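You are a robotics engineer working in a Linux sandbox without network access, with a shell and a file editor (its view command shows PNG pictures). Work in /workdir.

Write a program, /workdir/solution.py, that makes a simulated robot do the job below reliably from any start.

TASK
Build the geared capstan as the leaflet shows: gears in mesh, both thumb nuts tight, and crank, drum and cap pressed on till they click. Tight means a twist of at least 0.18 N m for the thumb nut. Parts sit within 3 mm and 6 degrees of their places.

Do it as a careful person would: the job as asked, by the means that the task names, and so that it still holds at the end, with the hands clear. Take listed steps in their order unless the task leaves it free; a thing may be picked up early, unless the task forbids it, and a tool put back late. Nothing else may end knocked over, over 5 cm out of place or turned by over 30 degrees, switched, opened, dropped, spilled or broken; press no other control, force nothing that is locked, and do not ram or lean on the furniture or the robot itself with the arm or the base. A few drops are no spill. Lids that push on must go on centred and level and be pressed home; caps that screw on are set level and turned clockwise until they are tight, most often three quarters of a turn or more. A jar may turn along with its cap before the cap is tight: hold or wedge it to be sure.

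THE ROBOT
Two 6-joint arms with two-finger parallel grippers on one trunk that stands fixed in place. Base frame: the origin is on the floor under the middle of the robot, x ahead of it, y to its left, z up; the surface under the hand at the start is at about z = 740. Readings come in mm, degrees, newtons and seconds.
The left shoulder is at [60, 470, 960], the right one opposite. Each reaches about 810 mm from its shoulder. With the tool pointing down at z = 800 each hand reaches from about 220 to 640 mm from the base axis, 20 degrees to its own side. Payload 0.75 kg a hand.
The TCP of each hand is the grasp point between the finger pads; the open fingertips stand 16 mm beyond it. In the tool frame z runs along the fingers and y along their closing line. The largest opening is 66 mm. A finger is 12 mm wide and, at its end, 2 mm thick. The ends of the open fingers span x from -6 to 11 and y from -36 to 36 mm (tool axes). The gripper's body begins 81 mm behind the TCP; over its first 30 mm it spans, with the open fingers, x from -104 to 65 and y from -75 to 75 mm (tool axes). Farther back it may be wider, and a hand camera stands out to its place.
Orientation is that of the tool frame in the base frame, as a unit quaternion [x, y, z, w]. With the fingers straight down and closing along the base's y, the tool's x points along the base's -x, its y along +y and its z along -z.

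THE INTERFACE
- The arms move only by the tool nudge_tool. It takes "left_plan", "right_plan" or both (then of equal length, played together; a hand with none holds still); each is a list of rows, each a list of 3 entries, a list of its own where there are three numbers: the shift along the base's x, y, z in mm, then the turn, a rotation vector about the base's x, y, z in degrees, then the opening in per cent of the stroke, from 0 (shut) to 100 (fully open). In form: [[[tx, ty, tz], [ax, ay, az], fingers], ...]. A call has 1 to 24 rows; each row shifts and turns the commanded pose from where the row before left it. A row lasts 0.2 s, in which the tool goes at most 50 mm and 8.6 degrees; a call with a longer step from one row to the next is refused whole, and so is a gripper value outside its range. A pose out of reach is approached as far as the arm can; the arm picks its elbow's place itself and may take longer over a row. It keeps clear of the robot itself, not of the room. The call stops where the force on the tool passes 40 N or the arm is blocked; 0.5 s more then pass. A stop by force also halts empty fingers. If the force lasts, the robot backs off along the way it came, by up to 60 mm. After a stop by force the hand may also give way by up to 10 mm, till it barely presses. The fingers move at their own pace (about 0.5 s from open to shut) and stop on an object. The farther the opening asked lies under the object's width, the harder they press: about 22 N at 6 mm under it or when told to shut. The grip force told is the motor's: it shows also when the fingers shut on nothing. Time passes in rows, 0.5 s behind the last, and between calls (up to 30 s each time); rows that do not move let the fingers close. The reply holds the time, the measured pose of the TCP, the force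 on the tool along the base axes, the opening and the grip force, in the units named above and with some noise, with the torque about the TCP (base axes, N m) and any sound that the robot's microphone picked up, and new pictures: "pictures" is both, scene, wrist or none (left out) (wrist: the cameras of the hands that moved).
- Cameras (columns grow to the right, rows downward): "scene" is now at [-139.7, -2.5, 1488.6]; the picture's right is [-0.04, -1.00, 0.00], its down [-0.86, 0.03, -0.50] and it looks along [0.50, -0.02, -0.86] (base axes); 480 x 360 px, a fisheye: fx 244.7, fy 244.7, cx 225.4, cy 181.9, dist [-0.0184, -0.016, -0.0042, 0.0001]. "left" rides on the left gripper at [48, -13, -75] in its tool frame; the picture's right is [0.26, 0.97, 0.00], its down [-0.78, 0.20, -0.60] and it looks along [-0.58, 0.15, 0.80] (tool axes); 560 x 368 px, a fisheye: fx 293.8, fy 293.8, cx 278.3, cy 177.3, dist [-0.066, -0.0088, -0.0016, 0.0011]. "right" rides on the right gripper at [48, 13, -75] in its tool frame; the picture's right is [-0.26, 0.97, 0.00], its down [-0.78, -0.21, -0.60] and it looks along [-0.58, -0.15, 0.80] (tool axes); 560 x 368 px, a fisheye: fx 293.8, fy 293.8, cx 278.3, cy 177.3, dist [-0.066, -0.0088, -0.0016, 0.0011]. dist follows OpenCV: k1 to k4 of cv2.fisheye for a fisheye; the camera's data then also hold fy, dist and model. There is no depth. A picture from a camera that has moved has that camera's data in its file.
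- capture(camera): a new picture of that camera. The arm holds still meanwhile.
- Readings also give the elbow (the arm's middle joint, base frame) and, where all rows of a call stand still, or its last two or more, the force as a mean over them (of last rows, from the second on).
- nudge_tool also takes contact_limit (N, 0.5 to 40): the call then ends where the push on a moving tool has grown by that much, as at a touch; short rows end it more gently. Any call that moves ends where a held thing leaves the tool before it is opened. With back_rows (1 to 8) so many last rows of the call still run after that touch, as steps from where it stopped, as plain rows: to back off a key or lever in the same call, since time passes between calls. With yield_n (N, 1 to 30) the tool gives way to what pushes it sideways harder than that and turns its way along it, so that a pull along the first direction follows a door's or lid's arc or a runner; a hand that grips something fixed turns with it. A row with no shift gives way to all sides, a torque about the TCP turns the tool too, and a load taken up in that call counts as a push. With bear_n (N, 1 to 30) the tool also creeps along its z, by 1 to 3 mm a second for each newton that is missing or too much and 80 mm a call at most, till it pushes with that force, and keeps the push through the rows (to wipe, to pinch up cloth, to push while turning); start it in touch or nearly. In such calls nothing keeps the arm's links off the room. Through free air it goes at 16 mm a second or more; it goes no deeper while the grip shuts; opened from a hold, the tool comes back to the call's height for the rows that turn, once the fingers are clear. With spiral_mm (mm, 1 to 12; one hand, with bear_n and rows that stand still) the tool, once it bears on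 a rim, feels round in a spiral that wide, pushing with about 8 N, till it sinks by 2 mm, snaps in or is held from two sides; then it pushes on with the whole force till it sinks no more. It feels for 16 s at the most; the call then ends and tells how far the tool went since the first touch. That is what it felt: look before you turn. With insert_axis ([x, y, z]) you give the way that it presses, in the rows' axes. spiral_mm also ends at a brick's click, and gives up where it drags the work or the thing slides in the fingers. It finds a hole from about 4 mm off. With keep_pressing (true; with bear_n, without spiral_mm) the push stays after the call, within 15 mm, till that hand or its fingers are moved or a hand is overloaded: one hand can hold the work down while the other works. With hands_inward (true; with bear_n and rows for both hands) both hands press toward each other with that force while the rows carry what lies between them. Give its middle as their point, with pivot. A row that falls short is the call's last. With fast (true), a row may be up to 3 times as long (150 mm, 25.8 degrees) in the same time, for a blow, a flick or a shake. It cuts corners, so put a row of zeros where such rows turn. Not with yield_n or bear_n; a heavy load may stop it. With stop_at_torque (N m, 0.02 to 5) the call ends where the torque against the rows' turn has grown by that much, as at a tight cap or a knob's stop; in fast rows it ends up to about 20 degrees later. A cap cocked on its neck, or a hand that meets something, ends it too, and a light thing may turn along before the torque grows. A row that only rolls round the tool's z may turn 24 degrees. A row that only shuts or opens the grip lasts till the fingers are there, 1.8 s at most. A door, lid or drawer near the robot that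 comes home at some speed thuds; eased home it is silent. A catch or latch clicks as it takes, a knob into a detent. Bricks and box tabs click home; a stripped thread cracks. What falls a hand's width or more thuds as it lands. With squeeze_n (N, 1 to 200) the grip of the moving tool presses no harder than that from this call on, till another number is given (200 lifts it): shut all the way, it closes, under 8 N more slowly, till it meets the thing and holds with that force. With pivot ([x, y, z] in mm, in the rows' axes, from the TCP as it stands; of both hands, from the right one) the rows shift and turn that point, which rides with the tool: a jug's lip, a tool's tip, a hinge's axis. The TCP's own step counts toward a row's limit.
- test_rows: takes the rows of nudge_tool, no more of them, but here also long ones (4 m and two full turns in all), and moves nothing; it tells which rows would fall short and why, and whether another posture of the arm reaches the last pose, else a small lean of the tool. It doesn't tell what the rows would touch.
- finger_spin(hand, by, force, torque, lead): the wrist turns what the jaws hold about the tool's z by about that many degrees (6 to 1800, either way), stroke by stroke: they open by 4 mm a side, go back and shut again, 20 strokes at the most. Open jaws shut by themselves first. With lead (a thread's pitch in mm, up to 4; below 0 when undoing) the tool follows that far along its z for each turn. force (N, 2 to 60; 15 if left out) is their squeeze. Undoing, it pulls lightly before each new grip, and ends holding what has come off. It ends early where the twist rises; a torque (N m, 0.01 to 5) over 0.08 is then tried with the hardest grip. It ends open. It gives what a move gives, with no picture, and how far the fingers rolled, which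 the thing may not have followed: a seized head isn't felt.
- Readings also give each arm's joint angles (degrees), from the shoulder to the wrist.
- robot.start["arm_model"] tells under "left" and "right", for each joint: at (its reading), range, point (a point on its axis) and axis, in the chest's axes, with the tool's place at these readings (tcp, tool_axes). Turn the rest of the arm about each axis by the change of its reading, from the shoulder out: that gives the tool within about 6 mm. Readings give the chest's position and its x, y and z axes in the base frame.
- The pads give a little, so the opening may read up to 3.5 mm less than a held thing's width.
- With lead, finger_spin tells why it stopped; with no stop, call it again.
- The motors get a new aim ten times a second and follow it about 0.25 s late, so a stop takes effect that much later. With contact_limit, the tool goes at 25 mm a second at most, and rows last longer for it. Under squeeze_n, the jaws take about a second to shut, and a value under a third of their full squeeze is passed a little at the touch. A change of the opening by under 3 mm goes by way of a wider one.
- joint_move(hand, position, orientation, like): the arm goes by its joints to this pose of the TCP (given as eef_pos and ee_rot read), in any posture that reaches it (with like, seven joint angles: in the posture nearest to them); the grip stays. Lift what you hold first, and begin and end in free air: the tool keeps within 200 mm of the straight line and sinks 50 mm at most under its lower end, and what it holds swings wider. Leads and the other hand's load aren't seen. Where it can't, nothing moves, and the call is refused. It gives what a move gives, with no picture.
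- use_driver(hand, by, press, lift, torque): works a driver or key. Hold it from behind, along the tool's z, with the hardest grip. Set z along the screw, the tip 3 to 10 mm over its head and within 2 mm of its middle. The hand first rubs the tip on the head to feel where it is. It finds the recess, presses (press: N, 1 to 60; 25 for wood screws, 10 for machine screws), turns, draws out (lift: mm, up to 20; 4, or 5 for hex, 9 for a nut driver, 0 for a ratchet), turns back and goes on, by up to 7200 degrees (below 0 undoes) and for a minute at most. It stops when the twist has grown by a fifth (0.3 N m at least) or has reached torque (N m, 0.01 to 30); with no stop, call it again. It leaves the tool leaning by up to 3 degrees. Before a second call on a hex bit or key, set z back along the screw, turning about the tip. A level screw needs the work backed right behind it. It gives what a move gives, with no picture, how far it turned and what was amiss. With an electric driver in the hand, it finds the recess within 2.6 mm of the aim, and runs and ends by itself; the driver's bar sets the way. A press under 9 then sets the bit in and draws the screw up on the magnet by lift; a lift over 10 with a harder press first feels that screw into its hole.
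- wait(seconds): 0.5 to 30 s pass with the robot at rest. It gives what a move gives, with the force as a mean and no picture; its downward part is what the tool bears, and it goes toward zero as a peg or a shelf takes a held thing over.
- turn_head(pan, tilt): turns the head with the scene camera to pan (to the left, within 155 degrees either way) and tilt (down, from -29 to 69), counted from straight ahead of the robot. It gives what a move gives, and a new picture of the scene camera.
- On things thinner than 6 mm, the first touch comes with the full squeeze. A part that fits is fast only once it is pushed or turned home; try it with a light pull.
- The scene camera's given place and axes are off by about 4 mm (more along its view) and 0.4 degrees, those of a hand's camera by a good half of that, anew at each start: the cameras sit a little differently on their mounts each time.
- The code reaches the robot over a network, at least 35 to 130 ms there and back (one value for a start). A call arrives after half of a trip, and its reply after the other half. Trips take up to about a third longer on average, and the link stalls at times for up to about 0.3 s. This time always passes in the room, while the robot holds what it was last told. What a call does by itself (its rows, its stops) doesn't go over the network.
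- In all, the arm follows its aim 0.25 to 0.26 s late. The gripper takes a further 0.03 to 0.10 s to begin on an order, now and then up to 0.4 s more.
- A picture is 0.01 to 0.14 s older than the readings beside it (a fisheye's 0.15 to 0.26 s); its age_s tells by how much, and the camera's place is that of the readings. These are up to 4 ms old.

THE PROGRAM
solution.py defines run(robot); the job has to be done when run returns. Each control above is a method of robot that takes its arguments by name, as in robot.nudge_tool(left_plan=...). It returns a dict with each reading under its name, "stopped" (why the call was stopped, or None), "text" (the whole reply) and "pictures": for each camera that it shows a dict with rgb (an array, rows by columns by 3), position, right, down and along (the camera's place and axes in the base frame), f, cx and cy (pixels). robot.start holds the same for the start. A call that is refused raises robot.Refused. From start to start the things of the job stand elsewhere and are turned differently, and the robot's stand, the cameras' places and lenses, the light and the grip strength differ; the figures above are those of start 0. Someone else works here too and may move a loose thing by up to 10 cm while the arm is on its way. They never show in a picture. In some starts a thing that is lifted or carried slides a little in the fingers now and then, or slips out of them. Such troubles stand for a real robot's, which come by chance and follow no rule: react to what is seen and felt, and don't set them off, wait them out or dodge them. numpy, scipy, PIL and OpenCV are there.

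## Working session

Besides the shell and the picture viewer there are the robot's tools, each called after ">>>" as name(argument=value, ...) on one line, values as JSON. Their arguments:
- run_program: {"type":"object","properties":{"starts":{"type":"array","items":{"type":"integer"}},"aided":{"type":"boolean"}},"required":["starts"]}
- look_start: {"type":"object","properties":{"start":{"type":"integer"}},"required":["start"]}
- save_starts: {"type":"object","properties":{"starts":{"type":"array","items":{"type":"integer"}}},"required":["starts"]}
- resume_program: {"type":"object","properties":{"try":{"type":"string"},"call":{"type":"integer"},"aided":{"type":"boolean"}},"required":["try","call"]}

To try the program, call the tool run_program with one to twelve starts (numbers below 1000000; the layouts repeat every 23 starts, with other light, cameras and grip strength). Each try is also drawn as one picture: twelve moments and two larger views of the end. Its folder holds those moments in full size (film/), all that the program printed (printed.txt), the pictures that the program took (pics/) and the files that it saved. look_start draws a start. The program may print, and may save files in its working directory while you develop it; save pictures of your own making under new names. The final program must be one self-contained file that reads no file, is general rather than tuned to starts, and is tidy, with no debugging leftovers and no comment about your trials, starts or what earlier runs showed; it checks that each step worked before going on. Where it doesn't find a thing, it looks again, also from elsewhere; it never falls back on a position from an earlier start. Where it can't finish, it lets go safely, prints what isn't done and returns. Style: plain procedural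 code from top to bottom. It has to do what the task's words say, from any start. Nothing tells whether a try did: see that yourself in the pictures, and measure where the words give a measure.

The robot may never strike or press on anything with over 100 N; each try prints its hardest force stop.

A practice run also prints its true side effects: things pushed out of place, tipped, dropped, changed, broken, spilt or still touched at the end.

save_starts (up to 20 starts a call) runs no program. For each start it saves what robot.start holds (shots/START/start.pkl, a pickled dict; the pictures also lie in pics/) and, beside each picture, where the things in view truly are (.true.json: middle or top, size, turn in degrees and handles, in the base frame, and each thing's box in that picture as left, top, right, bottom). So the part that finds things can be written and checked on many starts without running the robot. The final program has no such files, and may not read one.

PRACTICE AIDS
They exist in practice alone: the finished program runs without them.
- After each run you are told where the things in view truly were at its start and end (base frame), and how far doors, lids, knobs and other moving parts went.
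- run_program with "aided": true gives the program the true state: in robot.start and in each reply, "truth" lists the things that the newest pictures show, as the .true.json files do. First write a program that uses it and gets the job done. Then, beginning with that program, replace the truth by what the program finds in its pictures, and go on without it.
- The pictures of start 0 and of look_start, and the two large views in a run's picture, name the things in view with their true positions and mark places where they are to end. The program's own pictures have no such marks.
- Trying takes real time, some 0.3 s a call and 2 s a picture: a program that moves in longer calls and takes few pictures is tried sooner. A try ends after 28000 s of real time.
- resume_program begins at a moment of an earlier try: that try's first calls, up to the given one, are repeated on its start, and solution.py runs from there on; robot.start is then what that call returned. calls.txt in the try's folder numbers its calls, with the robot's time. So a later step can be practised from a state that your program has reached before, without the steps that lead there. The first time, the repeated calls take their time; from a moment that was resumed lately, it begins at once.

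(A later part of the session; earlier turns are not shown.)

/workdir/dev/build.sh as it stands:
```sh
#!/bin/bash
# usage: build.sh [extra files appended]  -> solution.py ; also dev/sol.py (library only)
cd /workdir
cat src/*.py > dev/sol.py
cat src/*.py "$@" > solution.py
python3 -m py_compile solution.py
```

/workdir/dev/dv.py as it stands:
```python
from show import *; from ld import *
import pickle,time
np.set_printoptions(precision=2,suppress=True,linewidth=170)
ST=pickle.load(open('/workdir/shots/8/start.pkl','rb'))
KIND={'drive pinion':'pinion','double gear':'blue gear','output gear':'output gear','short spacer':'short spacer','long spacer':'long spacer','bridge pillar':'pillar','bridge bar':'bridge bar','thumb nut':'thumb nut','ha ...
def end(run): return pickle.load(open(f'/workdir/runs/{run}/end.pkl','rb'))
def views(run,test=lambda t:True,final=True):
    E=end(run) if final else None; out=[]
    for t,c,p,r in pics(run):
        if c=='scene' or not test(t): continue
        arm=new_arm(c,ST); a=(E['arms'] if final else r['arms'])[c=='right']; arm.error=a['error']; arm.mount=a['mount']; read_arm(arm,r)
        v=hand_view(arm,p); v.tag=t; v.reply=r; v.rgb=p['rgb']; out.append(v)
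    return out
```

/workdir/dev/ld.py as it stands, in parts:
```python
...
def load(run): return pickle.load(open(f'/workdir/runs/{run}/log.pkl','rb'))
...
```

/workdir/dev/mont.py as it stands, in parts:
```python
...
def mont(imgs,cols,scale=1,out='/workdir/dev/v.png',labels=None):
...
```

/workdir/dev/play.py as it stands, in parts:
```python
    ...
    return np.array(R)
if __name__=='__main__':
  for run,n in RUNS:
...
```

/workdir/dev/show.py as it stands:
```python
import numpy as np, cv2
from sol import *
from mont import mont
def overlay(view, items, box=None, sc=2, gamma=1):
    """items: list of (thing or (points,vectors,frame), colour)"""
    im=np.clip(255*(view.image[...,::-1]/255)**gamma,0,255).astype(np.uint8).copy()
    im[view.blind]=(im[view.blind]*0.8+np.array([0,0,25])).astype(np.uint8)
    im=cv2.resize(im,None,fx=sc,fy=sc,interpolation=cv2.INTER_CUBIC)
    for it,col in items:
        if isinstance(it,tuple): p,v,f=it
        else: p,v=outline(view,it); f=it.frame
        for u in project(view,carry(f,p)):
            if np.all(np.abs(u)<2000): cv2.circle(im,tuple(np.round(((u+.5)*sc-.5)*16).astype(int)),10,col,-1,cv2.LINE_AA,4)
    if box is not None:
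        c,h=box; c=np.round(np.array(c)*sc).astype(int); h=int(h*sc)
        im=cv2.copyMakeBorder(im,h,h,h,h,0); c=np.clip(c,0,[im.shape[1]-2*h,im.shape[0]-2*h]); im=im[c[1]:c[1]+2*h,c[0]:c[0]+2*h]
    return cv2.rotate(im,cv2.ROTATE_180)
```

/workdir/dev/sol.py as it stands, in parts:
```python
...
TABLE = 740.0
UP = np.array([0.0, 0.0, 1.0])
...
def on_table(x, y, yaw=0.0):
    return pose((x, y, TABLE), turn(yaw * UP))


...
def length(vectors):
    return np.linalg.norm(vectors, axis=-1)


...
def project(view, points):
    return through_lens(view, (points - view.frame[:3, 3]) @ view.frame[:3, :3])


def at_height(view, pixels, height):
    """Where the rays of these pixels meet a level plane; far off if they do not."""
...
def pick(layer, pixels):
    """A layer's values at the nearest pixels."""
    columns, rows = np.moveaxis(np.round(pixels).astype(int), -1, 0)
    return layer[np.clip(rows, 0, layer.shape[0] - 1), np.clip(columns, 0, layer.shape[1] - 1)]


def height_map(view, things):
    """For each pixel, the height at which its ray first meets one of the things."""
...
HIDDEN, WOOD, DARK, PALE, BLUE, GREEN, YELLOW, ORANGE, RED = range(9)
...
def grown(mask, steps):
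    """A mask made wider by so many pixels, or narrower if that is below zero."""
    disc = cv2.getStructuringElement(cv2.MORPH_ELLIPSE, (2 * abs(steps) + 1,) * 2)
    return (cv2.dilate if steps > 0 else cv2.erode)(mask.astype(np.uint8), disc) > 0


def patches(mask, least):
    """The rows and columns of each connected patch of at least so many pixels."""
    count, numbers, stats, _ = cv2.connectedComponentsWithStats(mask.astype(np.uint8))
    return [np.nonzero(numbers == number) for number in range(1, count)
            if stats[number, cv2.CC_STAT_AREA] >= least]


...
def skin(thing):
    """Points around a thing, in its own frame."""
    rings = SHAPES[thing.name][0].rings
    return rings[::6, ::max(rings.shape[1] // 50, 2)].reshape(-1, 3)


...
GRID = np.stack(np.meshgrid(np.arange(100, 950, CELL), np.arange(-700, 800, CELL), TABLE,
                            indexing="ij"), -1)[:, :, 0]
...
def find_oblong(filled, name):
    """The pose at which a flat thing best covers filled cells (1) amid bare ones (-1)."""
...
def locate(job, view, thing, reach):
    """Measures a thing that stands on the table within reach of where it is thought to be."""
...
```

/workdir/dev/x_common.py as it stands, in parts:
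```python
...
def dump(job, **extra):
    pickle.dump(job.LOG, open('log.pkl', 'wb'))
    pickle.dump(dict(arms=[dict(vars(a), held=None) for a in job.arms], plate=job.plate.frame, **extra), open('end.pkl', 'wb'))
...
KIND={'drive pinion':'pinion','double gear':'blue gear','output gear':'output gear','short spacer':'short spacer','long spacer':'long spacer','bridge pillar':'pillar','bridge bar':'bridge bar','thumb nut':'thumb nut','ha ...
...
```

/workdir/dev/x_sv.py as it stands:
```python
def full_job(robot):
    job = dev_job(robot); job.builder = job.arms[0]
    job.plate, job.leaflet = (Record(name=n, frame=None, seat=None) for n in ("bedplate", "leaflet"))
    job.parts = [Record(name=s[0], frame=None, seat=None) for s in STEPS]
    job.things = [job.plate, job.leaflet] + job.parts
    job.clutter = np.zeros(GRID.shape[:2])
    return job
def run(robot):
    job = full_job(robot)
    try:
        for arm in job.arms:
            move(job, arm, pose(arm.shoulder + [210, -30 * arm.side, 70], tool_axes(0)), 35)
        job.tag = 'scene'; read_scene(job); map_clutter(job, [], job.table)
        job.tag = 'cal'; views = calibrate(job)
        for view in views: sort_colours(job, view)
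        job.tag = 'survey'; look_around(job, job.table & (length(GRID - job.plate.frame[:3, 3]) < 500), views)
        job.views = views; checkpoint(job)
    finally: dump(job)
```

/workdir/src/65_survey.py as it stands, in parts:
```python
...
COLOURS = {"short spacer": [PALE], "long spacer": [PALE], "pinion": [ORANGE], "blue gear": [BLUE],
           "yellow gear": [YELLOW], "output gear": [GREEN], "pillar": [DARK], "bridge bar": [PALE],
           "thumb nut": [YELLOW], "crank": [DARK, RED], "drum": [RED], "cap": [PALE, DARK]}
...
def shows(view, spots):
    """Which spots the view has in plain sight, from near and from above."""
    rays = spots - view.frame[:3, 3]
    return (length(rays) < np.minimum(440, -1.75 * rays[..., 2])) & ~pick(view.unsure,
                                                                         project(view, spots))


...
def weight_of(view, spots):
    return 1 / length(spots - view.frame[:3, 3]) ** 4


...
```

View /workdir/dev/v.png

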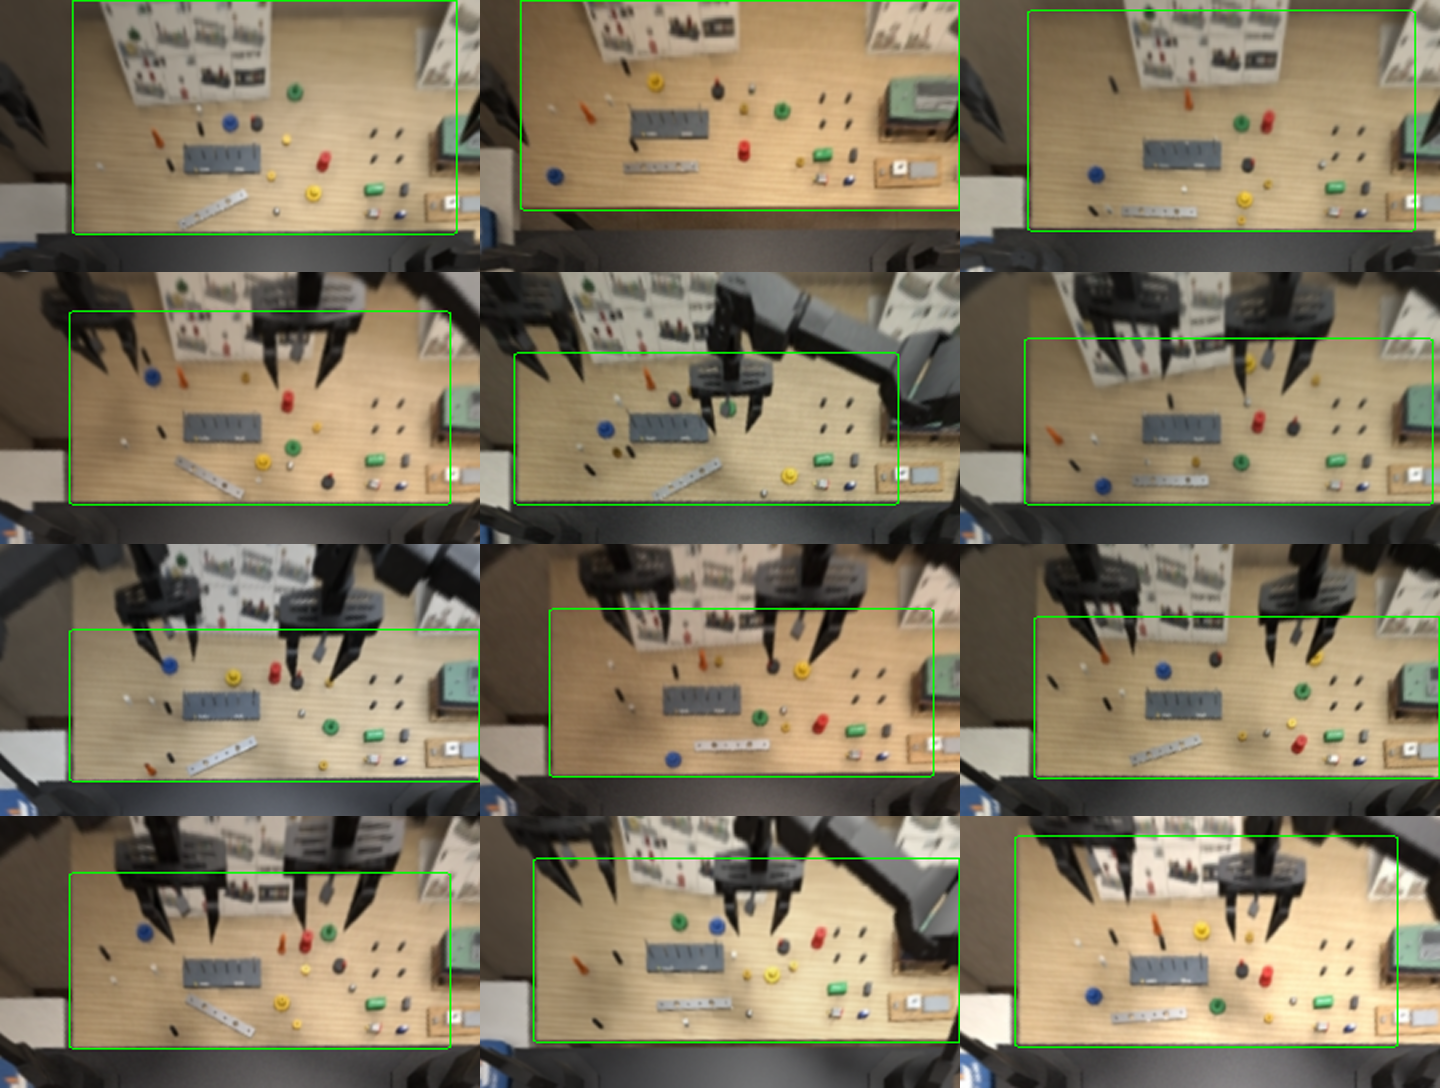

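>>> run_program(starts=[23,24,25,26,27,28,29,30,31,32,33,34], aided=true)

```text
start 23: the program ran to its end; ended at 147 s after 68 calls; force stops 0; side effects: none; picture: runs/022_start23/film.png
truly, at the start (base frame, mm): drive pinion middle [499.0, 296.0, 766.0], turned 101.0 degrees; double gear middle [560.0, 75.0, 750.0], turned -122.0 degrees; double gear middle [338.0, -184.0, 750.0], turned -10.0 degrees; output gear middle [654.0, -128.0, 755.0], turned -44.0 degrees; short spacer middle [427.0, 482.0, 745.0], turned 41.0 degrees; long spacer middle [592.0, 169.0, 751.0], turned -11.0 degrees; bridge pillar middle [531.0, 165.0, 757.0], turned 109.0 degrees; bridge pillar middle [420.0, 258.0, 757.0], turned 25.0 degrees; bridge bar middle [290.0, 131.0, 744.0], turned -64.0 degrees; thumb nut middle [501.0, -100.0, 747.0], turned 5.0 degrees; thumb nut middle [390.0, -52.0, 747.0], turned 23.0 degrees; hand crank middle [557.0, -8.0, 754.0], turned 88.0 degrees; capstan drum middle [427.0, -213.0, 763.0], turned -134.0 degrees; drum cap middle [281.0, -68.0, 748.0], turned -72.0 degrees; capstan bedplate middle [445.0, 100.0, 775.0], turned -90.0 degrees; capstan leaflet middle [724.0, 166.0, 873.0], turned -87.0 degrees
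truly, at the end (base frame, mm): double gear middle [560.0, 75.0, 750.0], turned -122.0 degrees; double gear middle [338.0, -184.0, 750.0], turned -10.0 degrees; output gear middle [654.0, -128.0, 755.0], turned -44.0 degrees; long spacer middle [592.0, 169.0, 751.0], turned -11.0 degrees; bridge pillar middle [531.0, 165.0, 757.0], turned 109.0 degrees; bridge bar middle [290.0, 131.0, 744.0], turned -64.0 degrees; thumb nut middle [501.0, -100.0, 747.0], turned 5.0 degrees; thumb nut middle [390.0, -52.0, 747.0], turned 23.0 degrees; hand crank middle [557.0, -8.0, 754.0], turned 88.0 degrees; capstan drum middle [427.0, -213.0, 763.0], turned -134.0 degrees; drum cap middle [281.0, -68.0, 748.0], turned -72.0 degrees; steering servo middle [265.0, -450.0, 753.0], turned -82.0 degrees; launch motor middle [271.0, -360.0, 750.0], turned -96.0 degrees; trim weight middle [345.0, -465.0, 748.0], turned -95.0 degrees; launch battery middle [345.0, -370.0, 750.0], turned -86.0 degrees; deck bollard middle [440.0, -450.0, 750.0], turned -90.0 degrees

start 24: the program ran to its end; ended at 132 s after 62 calls; force stops 0; side effects: none; picture: runs/022_start24/film.png
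truly, at the start (base frame, mm): drive pinion middle [469.0, 331.0, 766.0], turned -40.0 degrees; double gear middle [674.0, 385.0, 750.0], turned 44.0 degrees; double gear middle [635.0, -294.0, 750.0], turned -172.0 degrees; output gear middle [525.0, -264.0, 755.0], turned -122.0 degrees; short spacer middle [294.0, 251.0, 745.0], turned -142.0 degrees; long spacer middle [352.0, 81.0, 751.0], turned -167.0 degrees; bridge pillar middle [319.0, 359.0, 757.0], turned -46.0 degrees; bridge pillar middle [585.0, 211.0, 757.0], turned -158.0 degrees; bridge bar middle [288.0, 84.0, 744.0], turned -95.0 degrees; thumb nut middle [253.0, -188.0, 747.0], turned -63.0 degrees; thumb nut middle [537.0, -133.0, 747.0], turned -94.0 degrees; hand crank middle [464.0, -115.0, 754.0], turned -147.0 degrees; capstan drum middle [593.0, 74.0, 763.0], turned 38.0 degrees; drum cap middle [553.0, -57.0, 748.0], turned -59.0 degrees; capstan bedplate middle [445.0, 100.0, 775.0], turned -90.0 degrees; launch motor middle [270.0, -361.0, 750.0], turned -96.0 degrees
truly, at the end (base frame, mm): double gear middle [674.0, 385.0, 750.0], turned 44.0 degrees; double gear middle [635.0, -294.0, 750.0], turned -172.0 degrees; output gear middle [525.0, -264.0, 755.0], turned -122.0 degrees; long spacer middle [352.0, 81.0, 751.0], turned -167.0 degrees; bridge bar middle [288.0, 84.0, 744.0], turned -95.0 degrees; thumb nut middle [253.0, -188.0, 747.0], turned -63.0 degrees; thumb nut middle [537.0, -133.0, 747.0], turned -94.0 degrees; hand crank middle [464.0, -115.0, 754.0], turned -147.0 degrees; steering servo middle [265.0, -450.0, 753.0], turned -82.0 degrees; launch motor middle [270.0, -361.0, 750.0], turned -96.0 degrees; trim weight middle [345.0, -465.0, 748.0], turned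 -95.0 degrees; launch battery middle [345.0, -370.0, 750.0], turned -86.0 degrees; deck bollard middle [440.0, -450.0, 750.0], turned -90.0 degrees; deck bollard middle [440.0, -370.0, 750.0], turned -90.0 degrees; main deck middle [295.0, -635.0, 758.0], turned -88.0 degrees; capstan bedplate middle [445.0, 100.0, 775.0], turned -90.0 degrees

start 25: the program ran to its end; ended at 135 s after 64 calls; force stops 0; side effects: none; picture: runs/022_start25/film.png
truly, at the start (base frame, mm): drive pinion middle [497.0, 288.0, 766.0], turned -27.0 degrees; double gear middle [586.0, 37.0, 750.0], turned 23.0 degrees; double gear middle [575.0, -156.0, 750.0], turned 116.0 degrees; output gear middle [537.0, -49.0, 755.0], turned 156.0 degrees; short spacer middle [294.0, 368.0, 745.0], turned 154.0 degrees; long spacer middle [525.0, 127.0, 751.0], turned 17.0 degrees; bridge pillar middle [575.0, 297.0, 757.0], turned 3.0 degrees; bridge pillar middle [441.0, 355.0, 757.0], turned 34.0 degrees; bridge bar middle [286.0, 158.0, 744.0], turned -100.0 degrees; thumb nut middle [238.0, -229.0, 747.0], turned -79.0 degrees; thumb nut middle [260.0, -129.0, 747.0], turned -162.0 degrees; hand crank middle [416.0, -302.0, 754.0], turned -121.0 degrees; capstan drum middle [393.0, -169.0, 763.0], turned -64.0 degrees; drum cap middle [599.0, -302.0, 748.0], turned 6.0 degrees; capstan bedplate middle [445.0, 100.0, 775.0], turned -90.0 degrees; capstan leaflet middle [753.0, 177.0, 873.0], turned -92.0 degrees
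truly, at the end (base frame, mm): double gear middle [586.0, 37.0, 750.0], turned 23.0 degrees; double gear middle [575.0, -156.0, 750.0], turned 116.0 degrees; output gear middle [537.0, -49.0, 755.0], turned 156.0 degrees; long spacer middle [525.0, 127.0, 751.0], turned 17.0 degrees; bridge bar middle [286.0, 158.0, 744.0], turned -100.0 degrees; thumb nut middle [238.0, -229.0, 747.0], turned -79.0 degrees; thumb nut middle [260.0, -129.0, 747.0], turned -162.0 degrees; hand crank middle [416.0, -302.0, 754.0], turned -121.0 degrees; capstan drum middle [393.0, -169.0, 763.0], turned -64.0 degrees; drum cap middle [599.0, -302.0, 748.0], turned 6.0 degrees; steering servo middle [265.0, -450.0, 753.0], turned -82.0 degrees; launch motor middle [270.0, -361.0, 750.0], turned -96.0 degrees; trim weight middle [345.0, -465.0, 748.0], turned -95.0 degrees; launch battery middle [345.0, -370.0, 750.0], turned -86.0 degrees; deck bollard middle [440.0, -450.0, 750.0], turned -90.0 degrees; deck bollard middle [440.0, -370.0, 750.0], turned -90.0 degrees

start 26: the program ran to its end; ended at 136 s after 62 calls; force stops 0; side effects: none; picture: runs/022_start26/film.png
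truly, at the start (base frame, mm): drive pinion middle [492.0, 438.0, 766.0], turned -52.0 degrees; double gear middle [561.0, 343.0, 750.0], turned -131.0 degrees; double gear middle [550.0, 38.0, 750.0], turned 50.0 degrees; output gear middle [515.0, -72.0, 755.0], turned 159.0 degrees; short spacer middle [537.0, 186.0, 745.0], turned -104.0 degrees; long spacer middle [440.0, 410.0, 751.0], turned -56.0 degrees; bridge pillar middle [408.0, 351.0, 757.0], turned -139.0 degrees; bridge pillar middle [306.0, 317.0, 757.0], turned -72.0 degrees; bridge bar middle [326.0, 91.0, 744.0], turned 98.0 degrees; thumb nut middle [320.0, -110.0, 747.0], turned -163.0 degrees; thumb nut middle [255.0, 147.0, 747.0], turned 4.0 degrees; hand crank middle [567.0, -214.0, 754.0], turned -72.0 degrees; capstan drum middle [363.0, -284.0, 763.0], turned 4.0 degrees; drum cap middle [423.0, -83.0, 748.0], turned 76.0 degrees; capstan bedplate middle [445.0, 100.0, 775.0], turned -90.0 degrees; launch motor middle [271.0, -360.0, 750.0], turned -96.0 degrees
truly, at the end (base frame, mm): drive pinion middle [492.0, 438.0, 766.0], turned -52.0 degrees; double gear middle [561.0, 343.0, 750.0], turned -131.0 degrees; double gear middle [550.0, 38.0, 750.0], turned 50.0 degrees; output gear middle [515.0, -72.0, 755.0], turned 159.0 degrees; bridge bar middle [326.0, 91.0, 744.0], turned 98.0 degrees; thumb nut middle [320.0, -110.0, 747.0], turned -163.0 degrees; hand crank middle [567.0, -214.0, 754.0], turned -72.0 degrees; capstan drum middle [363.0, -284.0, 763.0], turned 4.0 degrees; drum cap middle [423.0, -83.0, 748.0], turned 76.0 degrees; steering servo middle [265.0, -450.0, 753.0], turned -82.0 degrees; launch motor middle [271.0, -360.0, 750.0], turned -96.0 degrees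; trim weight middle [345.0, -465.0, 748.0], turned -95.0 degrees; launch battery middle [345.0, -370.0, 750.0], turned -86.0 degrees; deck bollard middle [440.0, -450.0, 750.0], turned -90.0 degrees; deck bollard middle [440.0, -370.0, 750.0], turned -90.0 degrees; main deck middle [295.0, -635.0, 758.0], turned -88.0 degrees

start 27: the program ran to its end; ended at 136 s after 64 calls; force stops 0; side effects: none; picture: runs/022_start27/film.png
truly, at the start (base frame, mm): drive pinion middle [582.0, 219.0, 766.0], turned 122.0 degrees; double gear middle [602.0, 315.0, 750.0], turned -180.0 degrees; double gear middle [341.0, -26.0, 750.0], turned 30.0 degrees; output gear middle [386.0, -118.0, 755.0], turned 180.0 degrees; short spacer middle [284.0, -11.0, 745.0], turned 88.0 degrees; long spacer middle [392.0, 397.0, 751.0], turned 93.0 degrees; bridge pillar middle [653.0, 330.0, 757.0], turned 171.0 degrees; bridge pillar middle [424.0, 283.0, 757.0], turned 30.0 degrees; bridge bar middle [294.0, 141.0, 744.0], turned -119.0 degrees; thumb nut middle [598.0, 28.0, 747.0], turned 23.0 degrees; thumb nut middle [445.0, -191.0, 747.0], turned -62.0 degrees; hand crank middle [280.0, -226.0, 754.0], turned -15.0 degrees; capstan drum middle [517.0, -100.0, 763.0], turned 34.0 degrees; drum cap middle [329.0, -108.0, 748.0], turned -100.0 degrees; capstan bedplate middle [445.0, 100.0, 775.0], turned -90.0 degrees; launch battery middle [345.0, -370.0, 750.0], turned -86.0 degrees
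truly, at the end (base frame, mm): double gear middle [602.0, 315.0, 750.0], turned -180.0 degrees; double gear middle [341.0, -26.0, 750.0], turned 30.0 degrees; output gear middle [386.0, -118.0, 755.0], turned 180.0 degrees; short spacer middle [284.0, -11.0, 745.0], turned 88.0 degrees; bridge bar middle [294.0, 141.0, 744.0], turned -119.0 degrees; thumb nut middle [445.0, -191.0, 747.0], turned -62.0 degrees; hand crank middle [280.0, -226.0, 754.0], turned -15.0 degrees; capstan drum middle [517.0, -100.0, 763.0], turned 34.0 degrees; drum cap middle [329.0, -108.0, 748.0], turned -100.0 degrees; steering servo middle [265.0, -450.0, 753.0], turned -82.0 degrees; launch motor middle [270.0, -361.0, 750.0], turned -96.0 degrees; trim weight middle [345.0, -465.0, 748.0], turned -95.0 degrees; launch battery middle [345.0, -370.0, 750.0], turned -86.0 degrees; deck bollard middle [440.0, -450.0, 750.0], turned -90.0 degrees; deck bollard middle [440.0, -370.0, 750.0], turned -90.0 degrees; main deck middle [295.0, -635.0, 758.0], turned -88.0 degrees

start 28: the program ran to its end; ended at 139 s after 68 calls; force stops 0; side effects: none; picture: runs/022_start28/film.png
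truly, at the start (base frame, mm): drive pinion middle [378.0, 428.0, 766.0], turned 17.0 degrees; double gear middle [594.0, 300.0, 750.0], turned 15.0 degrees; double gear middle [410.0, -125.0, 750.0], turned -131.0 degrees; output gear middle [624.0, 92.0, 755.0], turned 50.0 degrees; short spacer middle [321.0, 440.0, 745.0], turned 115.0 degrees; long spacer middle [380.0, 507.0, 751.0], turned -27.0 degrees; bridge pillar middle [280.0, 303.0, 757.0], turned 18.0 degrees; bridge pillar middle [395.0, 385.0, 757.0], turned -118.0 degrees; bridge bar middle [367.0, 188.0, 744.0], turned -91.0 degrees; thumb nut middle [494.0, -5.0, 747.0], turned -80.0 degrees; thumb nut middle [533.0, -267.0, 747.0], turned 124.0 degrees; hand crank middle [588.0, -40.0, 754.0], turned -140.0 degrees; capstan drum middle [619.0, -209.0, 763.0], turned 22.0 degrees; drum cap middle [365.0, -5.0, 748.0], turned -95.0 degrees; capstan bedplate middle [495.0, 150.0, 775.0], turned -90.0 degrees; launch motor middle [320.0, -311.0, 750.0], turned -96.0 degrees
truly, at the end (base frame, mm): double gear middle [594.0, 300.0, 750.0], turned 15.0 degrees; double gear middle [410.0, -125.0, 750.0], turned -131.0 degrees; bridge bar middle [367.0, 188.0, 744.0], turned -91.0 degrees; thumb nut middle [494.0, -5.0, 747.0], turned -80.0 degrees; thumb nut middle [533.0, -267.0, 747.0], turned 124.0 degrees; hand crank middle [588.0, -40.0, 754.0], turned -140.0 degrees; capstan drum middle [619.0, -209.0, 763.0], turned 22.0 degrees; drum cap middle [365.0, -5.0, 748.0], turned -95.0 degrees; steering servo middle [315.0, -400.0, 753.0], turned -82.0 degrees; launch motor middle [320.0, -311.0, 750.0], turned -96.0 degrees; trim weight middle [395.0, -415.0, 748.0], turned -95.0 degrees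; launch battery middle [395.0, -320.0, 750.0], turned -86.0 degrees; main deck middle [345.0, -585.0, 758.0], turned -88.0 degrees; deck bollard middle [490.0, -320.0, 750.0], turned -90.0 degrees; capstan bedplate middle [495.0, 150.0, 775.0], turned -90.0 degrees; deck bollard middle [490.0, -400.0, 750.0], turned -90.0 degrees

start 29: the program ran to its end; ended at 146 s after 69 calls; force stops 0; side effects: none; picture: runs/022_start29/film.png
truly, at the start (base frame, mm): drive pinion middle [565.0, 445.0, 766.0], turned -111.0 degrees; double gear middle [387.0, 557.0, 750.0], turned 18.0 degrees; double gear middle [674.0, 244.0, 750.0], turned 24.0 degrees; output gear middle [586.0, -147.0, 755.0], turned 128.0 degrees; long spacer middle [614.0, 383.0, 751.0], turned -173.0 degrees; bridge pillar middle [473.0, 307.0, 757.0], turned -90.0 degrees; bridge pillar middle [710.0, 331.0, 757.0], turned -18.0 degrees; bridge bar middle [413.0, 228.0, 744.0], turned 92.0 degrees; thumb nut middle [425.0, -202.0, 747.0], turned -110.0 degrees; thumb nut middle [589.0, -30.0, 747.0], turned 77.0 degrees; hand crank middle [647.0, 51.0, 754.0], turned 4.0 degrees; capstan drum middle [453.0, -29.0, 763.0], turned 129.0 degrees; drum cap middle [654.0, -54.0, 748.0], turned -131.0 degrees; capstan bedplate middle [545.0, 200.0, 775.0], turned -90.0 degrees; launch motor middle [370.0, -261.0, 750.0], turned -96.0 degrees; launch battery middle [445.0, -270.0, 750.0], turned -86.0 degrees
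truly, at the end (base frame, mm): double gear middle [387.0, 557.0, 750.0], turned 18.0 degrees; double gear middle [674.0, 244.0, 750.0], turned 24.0 degrees; output gear middle [586.0, -147.0, 755.0], turned 128.0 degrees; bridge bar middle [413.0, 228.0, 744.0], turned 92.0 degrees; thumb nut middle [425.0, -202.0, 747.0], turned -110.0 degrees; thumb nut middle [589.0, -30.0, 747.0], turned 77.0 degrees; hand crank middle [647.0, 51.0, 754.0], turned 4.0 degrees; capstan drum middle [453.0, -29.0, 763.0], turned 129.0 degrees; drum cap middle [654.0, -54.0, 748.0], turned -131.0 degrees; capstan bedplate middle [545.0, 200.0, 775.0], turned -90.0 degrees; steering servo middle [365.0, -350.0, 753.0], turned -82.0 degrees; main deck middle [395.0, -535.0, 758.0], turned -88.0 degrees; launch battery middle [445.0, -270.0, 750.0], turned -86.0 degrees; launch motor middle [370.0, -261.0, 750.0], turned -96.0 degrees; deck bollard middle [540.0, -270.0, 750.0], turned -90.0 degrees; trim weight middle [445.0, -365.0, 748.0], turned -95.0 degrees

start 30: the program ran to its end; ended at 135 s after 64 calls; force stops 0; side effects: none; picture: runs/022_start30/film.png
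truly, at the start (base frame, mm): drive pinion middle [578.0, 256.0, 766.0], turned 82.0 degrees; double gear middle [441.0, 393.0, 750.0], turned 114.0 degrees; double gear middle [299.0, -168.0, 750.0], turned -117.0 degrees; output gear middle [506.0, 19.0, 755.0], turned 65.0 degrees; short spacer middle [387.0, 472.0, 745.0], turned -85.0 degrees; long spacer middle [523.0, 352.0, 751.0], turned -134.0 degrees; bridge pillar middle [365.0, 313.0, 757.0], turned 116.0 degrees; bridge pillar middle [310.0, 435.0, 757.0], turned 106.0 degrees; bridge bar middle [287.0, 146.0, 744.0], turned -61.0 degrees; thumb nut middle [368.0, 358.0, 747.0], turned -124.0 degrees; thumb nut middle [557.0, 130.0, 747.0], turned 163.0 degrees; hand crank middle [533.0, 182.0, 754.0], turned -180.0 degrees; capstan drum middle [565.0, -59.0, 763.0], turned -119.0 degrees; drum cap middle [246.0, -89.0, 748.0], turned -160.0 degrees; capstan bedplate middle [445.0, 200.0, 775.0], turned -90.0 degrees; launch motor middle [271.0, -260.0, 750.0], turned -96.0 degrees
truly, at the end (base frame, mm): drive pinion middle [578.0, 256.0, 766.0], turned 82.0 degrees; double gear middle [441.0, 393.0, 750.0], turned 114.0 degrees; double gear middle [299.0, -168.0, 750.0], turned -117.0 degrees; output gear middle [506.0, 19.0, 755.0], turned 65.0 degrees; bridge bar middle [287.0, 146.0, 744.0], turned -61.0 degrees; hand crank middle [533.0, 182.0, 754.0], turned -180.0 degrees; capstan drum middle [565.0, -59.0, 763.0], turned -119.0 degrees; drum cap middle [246.0, -89.0, 748.0], turned -160.0 degrees; main deck middle [295.0, -535.0, 758.0], turned -88.0 degrees; steering servo middle [265.0, -350.0, 753.0], turned -82.0 degrees; trim weight middle [345.0, -365.0, 748.0], turned -95.0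 degrees; capstan bedplate middle [445.0, 200.0, 775.0], turned -90.0 degrees; deck bollard middle [520.0, -270.0, 750.0], turned -90.0 degrees; launch motor middle [271.0, -260.0, 750.0], turned -96.0 degrees; deck bollard middle [440.0, -270.0, 750.0], turned -90.0 degrees; launch battery middle [345.0, -270.0, 750.0], turned -86.0 degrees

start 31: the program ran to its end; ended at 138 s after 63 calls; force stops 0; side effects: none; picture: runs/022_start31/film.png
truly, at the start (base frame, mm): drive pinion middle [413.0, 479.0, 766.0], turned 143.0 degrees; double gear middle [271.0, 341.0, 750.0], turned -67.0 degrees; double gear middle [643.0, -102.0, 750.0], turned -96.0 degrees; output gear middle [344.0, -83.0, 755.0], turned 125.0 degrees; short spacer middle [347.0, 207.0, 745.0], turned 117.0 degrees; long spacer middle [409.0, 363.0, 751.0], turned -129.0 degrees; bridge pillar middle [520.0, 133.0, 757.0], turned -34.0 degrees; bridge pillar middle [327.0, 422.0, 757.0], turned -36.0 degrees; bridge bar middle [288.0, 135.0, 744.0], turned -90.0 degrees; thumb nut middle [591.0, -309.0, 747.0], turned 4.0 degrees; thumb nut middle [343.0, 56.0, 747.0], turned -12.0 degrees; hand crank middle [448.0, -242.0, 754.0], turned 2.0 degrees; capstan drum middle [456.0, -133.0, 763.0], turned -96.0 degrees; drum cap middle [526.0, -101.0, 748.0], turned -37.0 degrees; capstan bedplate middle [445.0, 100.0, 775.0], turned -90.0 degrees; launch battery middle [345.0, -370.0, 750.0], turned -86.0 degrees
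truly, at the end (base frame, mm): double gear middle [271.0, 341.0, 750.0], turned -67.0 degrees; output gear middle [344.0, -83.0, 755.0], turned 125.0 degrees; bridge pillar middle [520.0, 133.0, 757.0], turned -34.0 degrees; bridge bar middle [288.0, 135.0, 744.0], turned -90.0 degrees; thumb nut middle [591.0, -309.0, 747.0], turned 4.0 degrees; thumb nut middle [343.0, 56.0, 747.0], turned -12.0 degrees; hand crank middle [448.0, -242.0, 754.0], turned 2.0 degrees; capstan drum middle [456.0, -133.0, 763.0], turned -96.0 degrees; drum cap middle [526.0, -101.0, 748.0], turned -37.0 degrees; steering servo middle [265.0, -450.0, 753.0], turned -82.0 degrees; launch motor middle [270.0, -361.0, 750.0], turned -96.0 degrees; trim weight middle [345.0, -465.0, 748.0], turned -95.0 degrees; launch battery middle [345.0, -370.0, 750.0], turned -86.0 degrees; deck bollard middle [440.0, -450.0, 750.0], turned -90.0 degrees; deck bollard middle [440.0, -370.0, 750.0], turned -90.0 degrees; main deck middle [295.0, -635.0, 758.0], turned -88.0 degrees

start 32: the program ran to its end; ended at 131 s after 64 calls; force stops 0; side effects: none; picture: runs/022_start32/film.png
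truly, at the start (base frame, mm): drive pinion middle [599.0, 80.0, 766.0], turned -143.0 degrees; double gear middle [384.0, 366.0, 750.0], turned -48.0 degrees; double gear middle [309.0, -92.0, 750.0], turned 174.0 degrees; output gear middle [544.0, -83.0, 755.0], turned -48.0 degrees; short spacer middle [339.0, 94.0, 745.0], turned -101.0 degrees; long spacer middle [274.0, 324.0, 751.0], turned 159.0 degrees; bridge pillar middle [647.0, 307.0, 757.0], turned -96.0 degrees; bridge pillar middle [265.0, 369.0, 757.0], turned -38.0 degrees; bridge bar middle [271.0, 171.0, 744.0], turned -91.0 degrees; thumb nut middle [355.0, -164.0, 747.0], turned -158.0 degrees; thumb nut middle [244.0, -82.0, 747.0], turned -165.0 degrees; hand crank middle [416.0, -103.0, 754.0], turned -101.0 degrees; capstan drum middle [536.0, -160.0, 763.0], turned 116.0 degrees; drum cap middle [418.0, -331.0, 748.0], turned 167.0 degrees; capstan bedplate middle [445.0, 100.0, 775.0], turned -90.0 degrees; launch battery middle [345.0, -370.0, 750.0], turned -86.0 degrees
truly, at the end (base frame, mm): drive pinion middle [599.0, 80.0, 766.0], turned -143.0 degrees; double gear middle [309.0, -92.0, 750.0], turned 174.0 degrees; output gear middle [544.0, -83.0, 755.0], turned -48.0 degrees; short spacer middle [339.0, 94.0, 745.0], turned -101.0 degrees; bridge bar middle [271.0, 171.0, 744.0], turned -91.0 degrees; thumb nut middle [355.0, -164.0, 747.0], turned -158.0 degrees; thumb nut middle [244.0, -82.0, 747.0], turned -165.0 degrees; hand crank middle [416.0, -103.0, 754.0], turned -101.0 degrees; capstan drum middle [536.0, -160.0, 763.0], turned 116.0 degrees; drum cap middle [418.0, -331.0, 748.0], turned 167.0 degrees; steering servo middle [265.0, -450.0, 753.0], turned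 -82.0 degrees; launch motor middle [270.0, -361.0, 750.0], turned -96.0 degrees; trim weight middle [345.0, -465.0, 748.0], turned -95.0 degrees; launch battery middle [345.0, -370.0, 750.0], turned -86.0 degrees; deck bollard middle [440.0, -450.0, 750.0], turned -90.0 degrees; deck bollard middle [440.0, -370.0, 750.0], turned -90.0 degrees

start 33: the program ran to its end; ended at 135 s after 67 calls; force stops 0; side effects: none; picture: runs/022_start33/film.png
truly, at the start (base frame, mm): drive pinion middle [243.0, 319.0, 766.0], turned -24.0 degrees; double gear middle [576.0, 261.0, 750.0], turned 3.0 degrees; double gear middle [535.0, 62.0, 750.0], turned -165.0 degrees; output gear middle [377.0, -240.0, 755.0], turned -73.0 degrees; short spacer middle [464.0, 317.0, 745.0], turned 92.0 degrees; long spacer middle [463.0, 391.0, 751.0], turned 15.0 degrees; bridge pillar middle [279.0, 256.0, 757.0], turned -140.0 degrees; bridge pillar middle [435.0, 263.0, 757.0], turned -43.0 degrees; bridge bar middle [290.0, 100.0, 744.0], turned 115.0 degrees; thumb nut middle [255.0, -214.0, 747.0], turned 95.0 degrees; thumb nut middle [514.0, -237.0, 747.0], turned -66.0 degrees; hand crank middle [518.0, -137.0, 754.0], turned -14.0 degrees; capstan drum middle [536.0, -67.0, 763.0], turned 164.0 degrees; drum cap middle [418.0, -150.0, 748.0], turned 23.0 degrees; capstan bedplate middle [445.0, 100.0, 775.0], turned -90.0 degrees; launch battery middle [345.0, -370.0, 750.0], turned -86.0 degrees
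truly, at the end (base frame, mm): drive pinion middle [243.0, 319.0, 766.0], turned -24.0 degrees; double gear middle [576.0, 261.0, 750.0], turned 3.0 degrees; double gear middle [535.0, 62.0, 750.0], turned -165.0 degrees; output gear middle [377.0, -240.0, 755.0], turned -73.0 degrees; short spacer middle [464.0, 317.0, 745.0], turned 92.0 degrees; long spacer middle [463.0, 391.0, 751.0], turned 15.0 degrees; bridge bar middle [290.0, 100.0, 744.0], turned 115.0 degrees; thumb nut middle [255.0, -214.0, 747.0], turned 95.0 degrees; hand crank middle [518.0, -137.0, 754.0], turned -14.0 degrees; capstan drum middle [536.0, -67.0, 763.0], turned 164.0 degrees; drum cap middle [418.0, -150.0, 748.0], turned 23.0 degrees; steering servo middle [265.0, -450.0, 753.0], turned -82.0 degrees; launch motor middle [270.0, -361.0, 750.0], turned -96.0 degrees; trim weight middle [345.0, -465.0, 748.0], turned -95.0 degrees; launch battery middle [345.0, -370.0, 750.0], turned -86.0 degrees; deck bollard middle [440.0, -450.0, 750.0], turned -90.0 degrees

start 34: the program ran to its end; ended at 137 s after 66 calls; force stops 0; side effects: none; picture: runs/022_start34/film.png
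truly, at the start (base frame, mm): drive pinion middle [551.0, 285.0, 766.0], turned -87.0 degrees; double gear middle [643.0, 286.0, 750.0], turned 70.0 degrees; double gear middle [613.0, 25.0, 750.0], turned 27.0 degrees; output gear middle [562.0, -154.0, 755.0], turned 154.0 degrees; short spacer middle [457.0, 447.0, 745.0], turned -138.0 degrees; long spacer middle [319.0, 327.0, 751.0], turned 18.0 degrees; bridge pillar middle [395.0, 141.0, 757.0], turned -171.0 degrees; bridge pillar middle [300.0, 402.0, 757.0], turned -149.0 degrees; bridge bar middle [330.0, 95.0, 744.0], turned -96.0 degrees; thumb nut middle [498.0, -66.0, 747.0], turned 51.0 degrees; thumb nut middle [349.0, -166.0, 747.0], turned -90.0 degrees; hand crank middle [431.0, -272.0, 754.0], turned -180.0 degrees; capstan drum middle [403.0, -184.0, 763.0], turned -114.0 degrees; drum cap middle [393.0, 21.0, 748.0], turned 46.0 degrees; capstan bedplate middle [495.0, 100.0, 775.0], turned -90.0 degrees; launch motor middle [320.0, -361.0, 750.0], turned -96.0 degrees
truly, at the end (base frame, mm): output gear middle [562.0, -154.0, 755.0], turned 154.0 degrees; bridge pillar middle [395.0, 141.0, 757.0], turned -171.0 degrees; bridge bar middle [330.0, 95.0, 744.0], turned -96.0 degrees; thumb nut middle [498.0, -66.0, 747.0], turned 51.0 degrees; thumb nut middle [349.0, -166.0, 747.0], turned -90.0 degrees; hand crank middle [431.0, -272.0, 754.0], turned -180.0 degrees; capstan drum middle [403.0, -184.0, 763.0], turned -114.0 degrees; drum cap middle [393.0, 21.0, 748.0], turned 46.0 degrees; steering servo middle [315.0, -450.0, 753.0], turned -82.0 degrees; launch motor middle [320.0, -361.0, 750.0], turned -96.0 degrees; trim weight middle [395.0, -465.0, 748.0], turned -95.0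 degrees; launch battery middle [395.0, -370.0, 750.0], turned -86.0 degrees; capstan bedplate middle [495.0, 100.0, 775.0], turned -90.0 degrees; main deck middle [345.0, -635.0, 758.0], turned -88.0 degrees; deck bollard middle [490.0, -370.0, 750.0], turned -90.0 degrees; deck bollard middle [490.0, -450.0, 750.0], turned -90.0 degrees
```

```bash
cd /workdir; cat >> src/65_survey.py <<'E'


def colour_share(view, thing):
    """How much of what shows of the thing has its colours."""
    seen = view.colours[height_map(view, [thing]) > 0]
    return np.isin(seen, COLOURS[thing.name]).sum() / (np.sum(seen != HIDDEN) + 10)


def seeds(views, name):
    """The places on the table at which the views show patches of a part's size and colour."""
    points = skin(Record(name=name))
    height = 0.4 * points[:, 2].max()
    area = 2 * points[:, 0].max() * min(np.ptp(points, axis=0)[1:].max(), 40)
    found = []
    for view in views:
        for rows, columns in patches(grown(view.colours == COLOURS[name][0], 1), 30):
            spot = at_height(view, [columns.mean(), rows.mean()], TABLE + height)
            size = len(rows) * (length(spot - view.frame[:3, 3]) / view.focal) ** 2 / area
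            if 0.25 < size < 4 and shows(view, spot):
                found.append((weight_of(view, spot), spot))
    places = []
    for _, spot in sorted(found, key=lambda seed: -seed[0]):
        if all(length(spot - place) > 12 for place in places):
            places.append(spot)
    return [on_table(*place[:2]) for place in places]


def bar_seed(views):
    votes, weights = 0, 1e-14
    for view in views:
        seen = pick(view.colours, project(view, GRID + 6 * UP))
        weight = weight_of(view, GRID) * (seen != HIDDEN)
        votes, weights = votes + weight * np.where(seen == PALE, 1, -1), weights + weight
    return find_oblong(votes / weights, "bridge bar")[1]


def judge(job, views, name, frame):
    """Fits a part to the nearest views of a place; its score is how well they bear it out."""
    guess, reach, fits = Record(name=name, frame=frame), 12, []
    views = sorted((view for view in views if shows(view, frame[:3, 3])),
                   key=lambda view: -weight_of(view, frame[:3, 3]))
    for view in views[:4]:
        fit = locate(job, view, guess, reach)
        fit.share = colour_share(view, Record(name=name, frame=fit.frame))
        fits.append(fit)
        if fit.found * fit.share > 0.25 and reach > 8:
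            guess.frame, reach = fit.frame, 4
    guess.fits = fits
    guess.score = np.mean([fit.found * fit.share for fit in fits]) if fits else 0
    return guess
E
dev/build.sh dev/x_common.py dev/x_sv.py; cd dev; cat > id0.py <<'E'
from dv import *
import sys,lay,glob
def getjob(run):
    f=sorted(glob.glob(f'/workdir/runs/{run}/state_*.pkl'),key=lambda f:int(f.split('_')[-1][:-4]))[0]
    job=Record(**pickle.load(open(f,'rb'))); job.note=print; return job
def truth(run):
    T=[]
    for t,r in load(run):
        for u in r.get('truth') or []:
            if not any(v['name']==u['name'] and length(np.subtract(v['centre'],u['centre']))<5 for v in T): T.append(u)
    return T
if __name__=='__main__':
  out=[]
  for run in sys.argv[2:]:
    job=getjob(run); T=truth(run); t0=time.time()
    for name in COLOURS:
        for f in ([bar_seed(job.views)] if name=='bridge bar' else seeds(job.views,name)):
            g=judge(job,job.views,name,f)
            t=min(T,key=lambda t:length(t['centre'][:2]-g.frame[:2,3])); d=length(t['centre'][:2]-g.frame[:2,3])
            out.append((run,name,t['name'] if d<14 else '-',d,g.score,[(q.found,q.share,q.frame[:3,3]) for q in g.fits],g.frame))
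    print(run,len(job.views),time.time()-t0,flush=True)
  pickle.dump(out,open(sys.argv[1],'wb'))
E
export OMP_NUM_THREADS=1 OPENBLAS_NUM_THREADS=1; python3 id0.py /tmp/a.pkl 022_start{23..28} & python3 id0.py /tmp/b.pkl 022_start{29..34}; wait; cat > id1.py <<'E'
from dv import *
O=pickle.load(open('/tmp/a.pkl','rb'))+pickle.load(open('/tmp/b.pkl','rb'))
for name in COLOURS:
    good={}; bad={}
    for run,n,t,d,s,F,f in O:
        if n!=name: continue
        if KIND.get(t)==name.replace('yellow','blue'):
            k=(run,tuple(np.round(f[:2,3]/40))); good[k]=max(good.get(k,(0,)),(s,d))
        else: bad[t]=max(bad.get(t,0),round(s,2))
    print(name,len(good),np.sort([g[0] for g in good.values()]),'maxd %.1f'%max(g[1] for g in good.values()),{k:float(v) for k,v in bad.items() if v>0.15})
E
python3 id1.py
```

```text
022_start23 31 40.65843915939331
022_start29 31 44.34434628486633
022_start24 28 25.04523253440857
022_start30 29 35.24535775184631
022_start25 29 27.19130229949951
022_start31 28 25.336771726608276
022_start26 28 21.960893392562866
022_start32 29 24.617770433425903
022_start27 29 23.10222339630127
022_start33 30 30.604179620742798
022_start28 31 31.948240756988525
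022_start34 30 27.398139238357544
short spacer 12 [0.55 0.58 0.61 0.64 0.66 0.67 0.68 0.7  0.72 0.73 0.73 0.76] maxd 6.7 {'-': 0.38, 'drum cap': 0.29, 'launch motor': 0.44, 'long spacer': 0.74}
long spacer 11 [0.4  0.5  0.53 0.56 0.57 0.59 0.6  0.63 0.65 0.66 0.68] maxd 8.3 {'-': 0.29, 'drum cap': 0.22, 'launch motor': 0.33, 'short spacer': 0.44, 'steering servo': 0.16}
pinion 12 [0.59 0.6  0.6  0.6  0.63 0.65 0.65 0.65 0.68 0.68 0.7  0.71] maxd 7.2 {}
blue gear 12 [0.44 0.56 0.56 0.58 0.6  0.61 0.62 0.63 0.63 0.64 0.65 0.68] maxd 9.9 {}
yellow gear 12 [0.25 0.48 0.53 0.54 0.66 0.67 0.67 0.68 0.69 0.69 0.7  0.71] maxd 10.0 {}
output gear 13 [0.55 0.6  0.61 0.63 0.64 0.66 0.7  0.71 0.72 0.73 0.76 0.76 0.79] maxd 9.0 {'launch battery': 0.2, '-': 0.19}
pillar 24 [0.59 0.63 0.68 0.69 0.69 0.71 0.71 0.72 0.73 0.75 0.76 0.78 0.78 0.79 0.79 0.79 0.79 0.79 0.8  0.81 0.81 0.82 0.82 0.84] maxd 8.3 {'hand crank': 0.23, 'deck bollard': 0.2, '-': 0.27}
bridge bar 12 [0.75 0.75 0.76 0.78 0.78 0.8  0.8  0.81 0.81 0.81 0.83 0.85] maxd 7.3 {}
thumb nut 24 [0.41 0.48 0.54 0.56 0.56 0.58 0.59 0.59 0.6  0.61 0.61 0.62 0.62 0.63 0.64 0.65 0.66 0.67 0.67 0.67 0.68 0.69 0.72 0.73] maxd 9.9 {'double gear': 0.64}
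crank 12 [0.6  0.71 0.73 0.78 0.82 0.83 0.83 0.83 0.84 0.84 0.85 0.88] maxd 10.6 {'-': 0.32}
drum 12 [0.72 0.75 0.78 0.79 0.79 0.8  0.8  0.8  0.8  0.81 0.81 0.82] maxd 11.1 {}
cap 12 [0.25 0.29 0.29 0.31 0.33 0.34 0.36 0.36 0.37 0.39 0.4  0.46] maxd 10.3 {'-': 0.46, 'launch motor': 0.52, 'short spacer': 0.28, 'hand crank': 0.37, 'long spacer': 0.26, 'bridge pillar': 0.34}
```

```bash
cd /workdir/dev; cat > id2.py <<'E'
from id0 import *
O=pickle.load(open('/tmp/a.pkl','rb'))+pickle.load(open('/tmp/b.pkl','rb'))
PAL=np.array([[0,0,0],[90,130,170],[60,60,60],[255,255,255],[255,0,0],[0,200,0],[0,255,255],[0,128,255],[0,0,255]],np.uint8)
def crops(job,name,f,n=3):
    V=sorted((v for v in job.views if shows(v,f[:3,3])),key=lambda v:-weight_of(v,f[:3,3]))[:n]; out=[]
    for v in V:
        c=project(v,f[:3,3]+8*UP); h=28 if 'gear' not in name else 45
        a=overlay(v,[],(c,h),sc=60/h); b=cv2.getRectSubPix(PAL[v.colours],(2*h,2*h),tuple(map(float,np.round(c)+.5)))
        out+=[cv2.resize(a,(120,120)),cv2.resize(b[::-1,::-1],(120,120),interpolation=0)]
    return out+[np.zeros((120,120,3),np.uint8)]*(2*n-len(out))
if __name__=='__main__':
  sel=[o for o in O if o[1]=='cap' and (o[2]=='drum cap' or o[4]>0.36)]+[o for o in O if o[1]=='yellow gear' and 0.2<o[4]<0.3]
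  ims=[];L=[];last=None
  for run,n,t,d,s,F,f in sel[:22]:
    if run!=last: job=getjob(run); last=run
    ims+=crops(job,n,f); L+=[f'{run[-2:]} {t[-8:]}',f'{s:.2f}']+[f'{a:.2f} {b:.2f}' for a,b,_ in (F+[(0,0,0)]*4)[:4]]
  mont(ims,12,labels=L)
E
python3 id2.py
```

```text
(no output)
```

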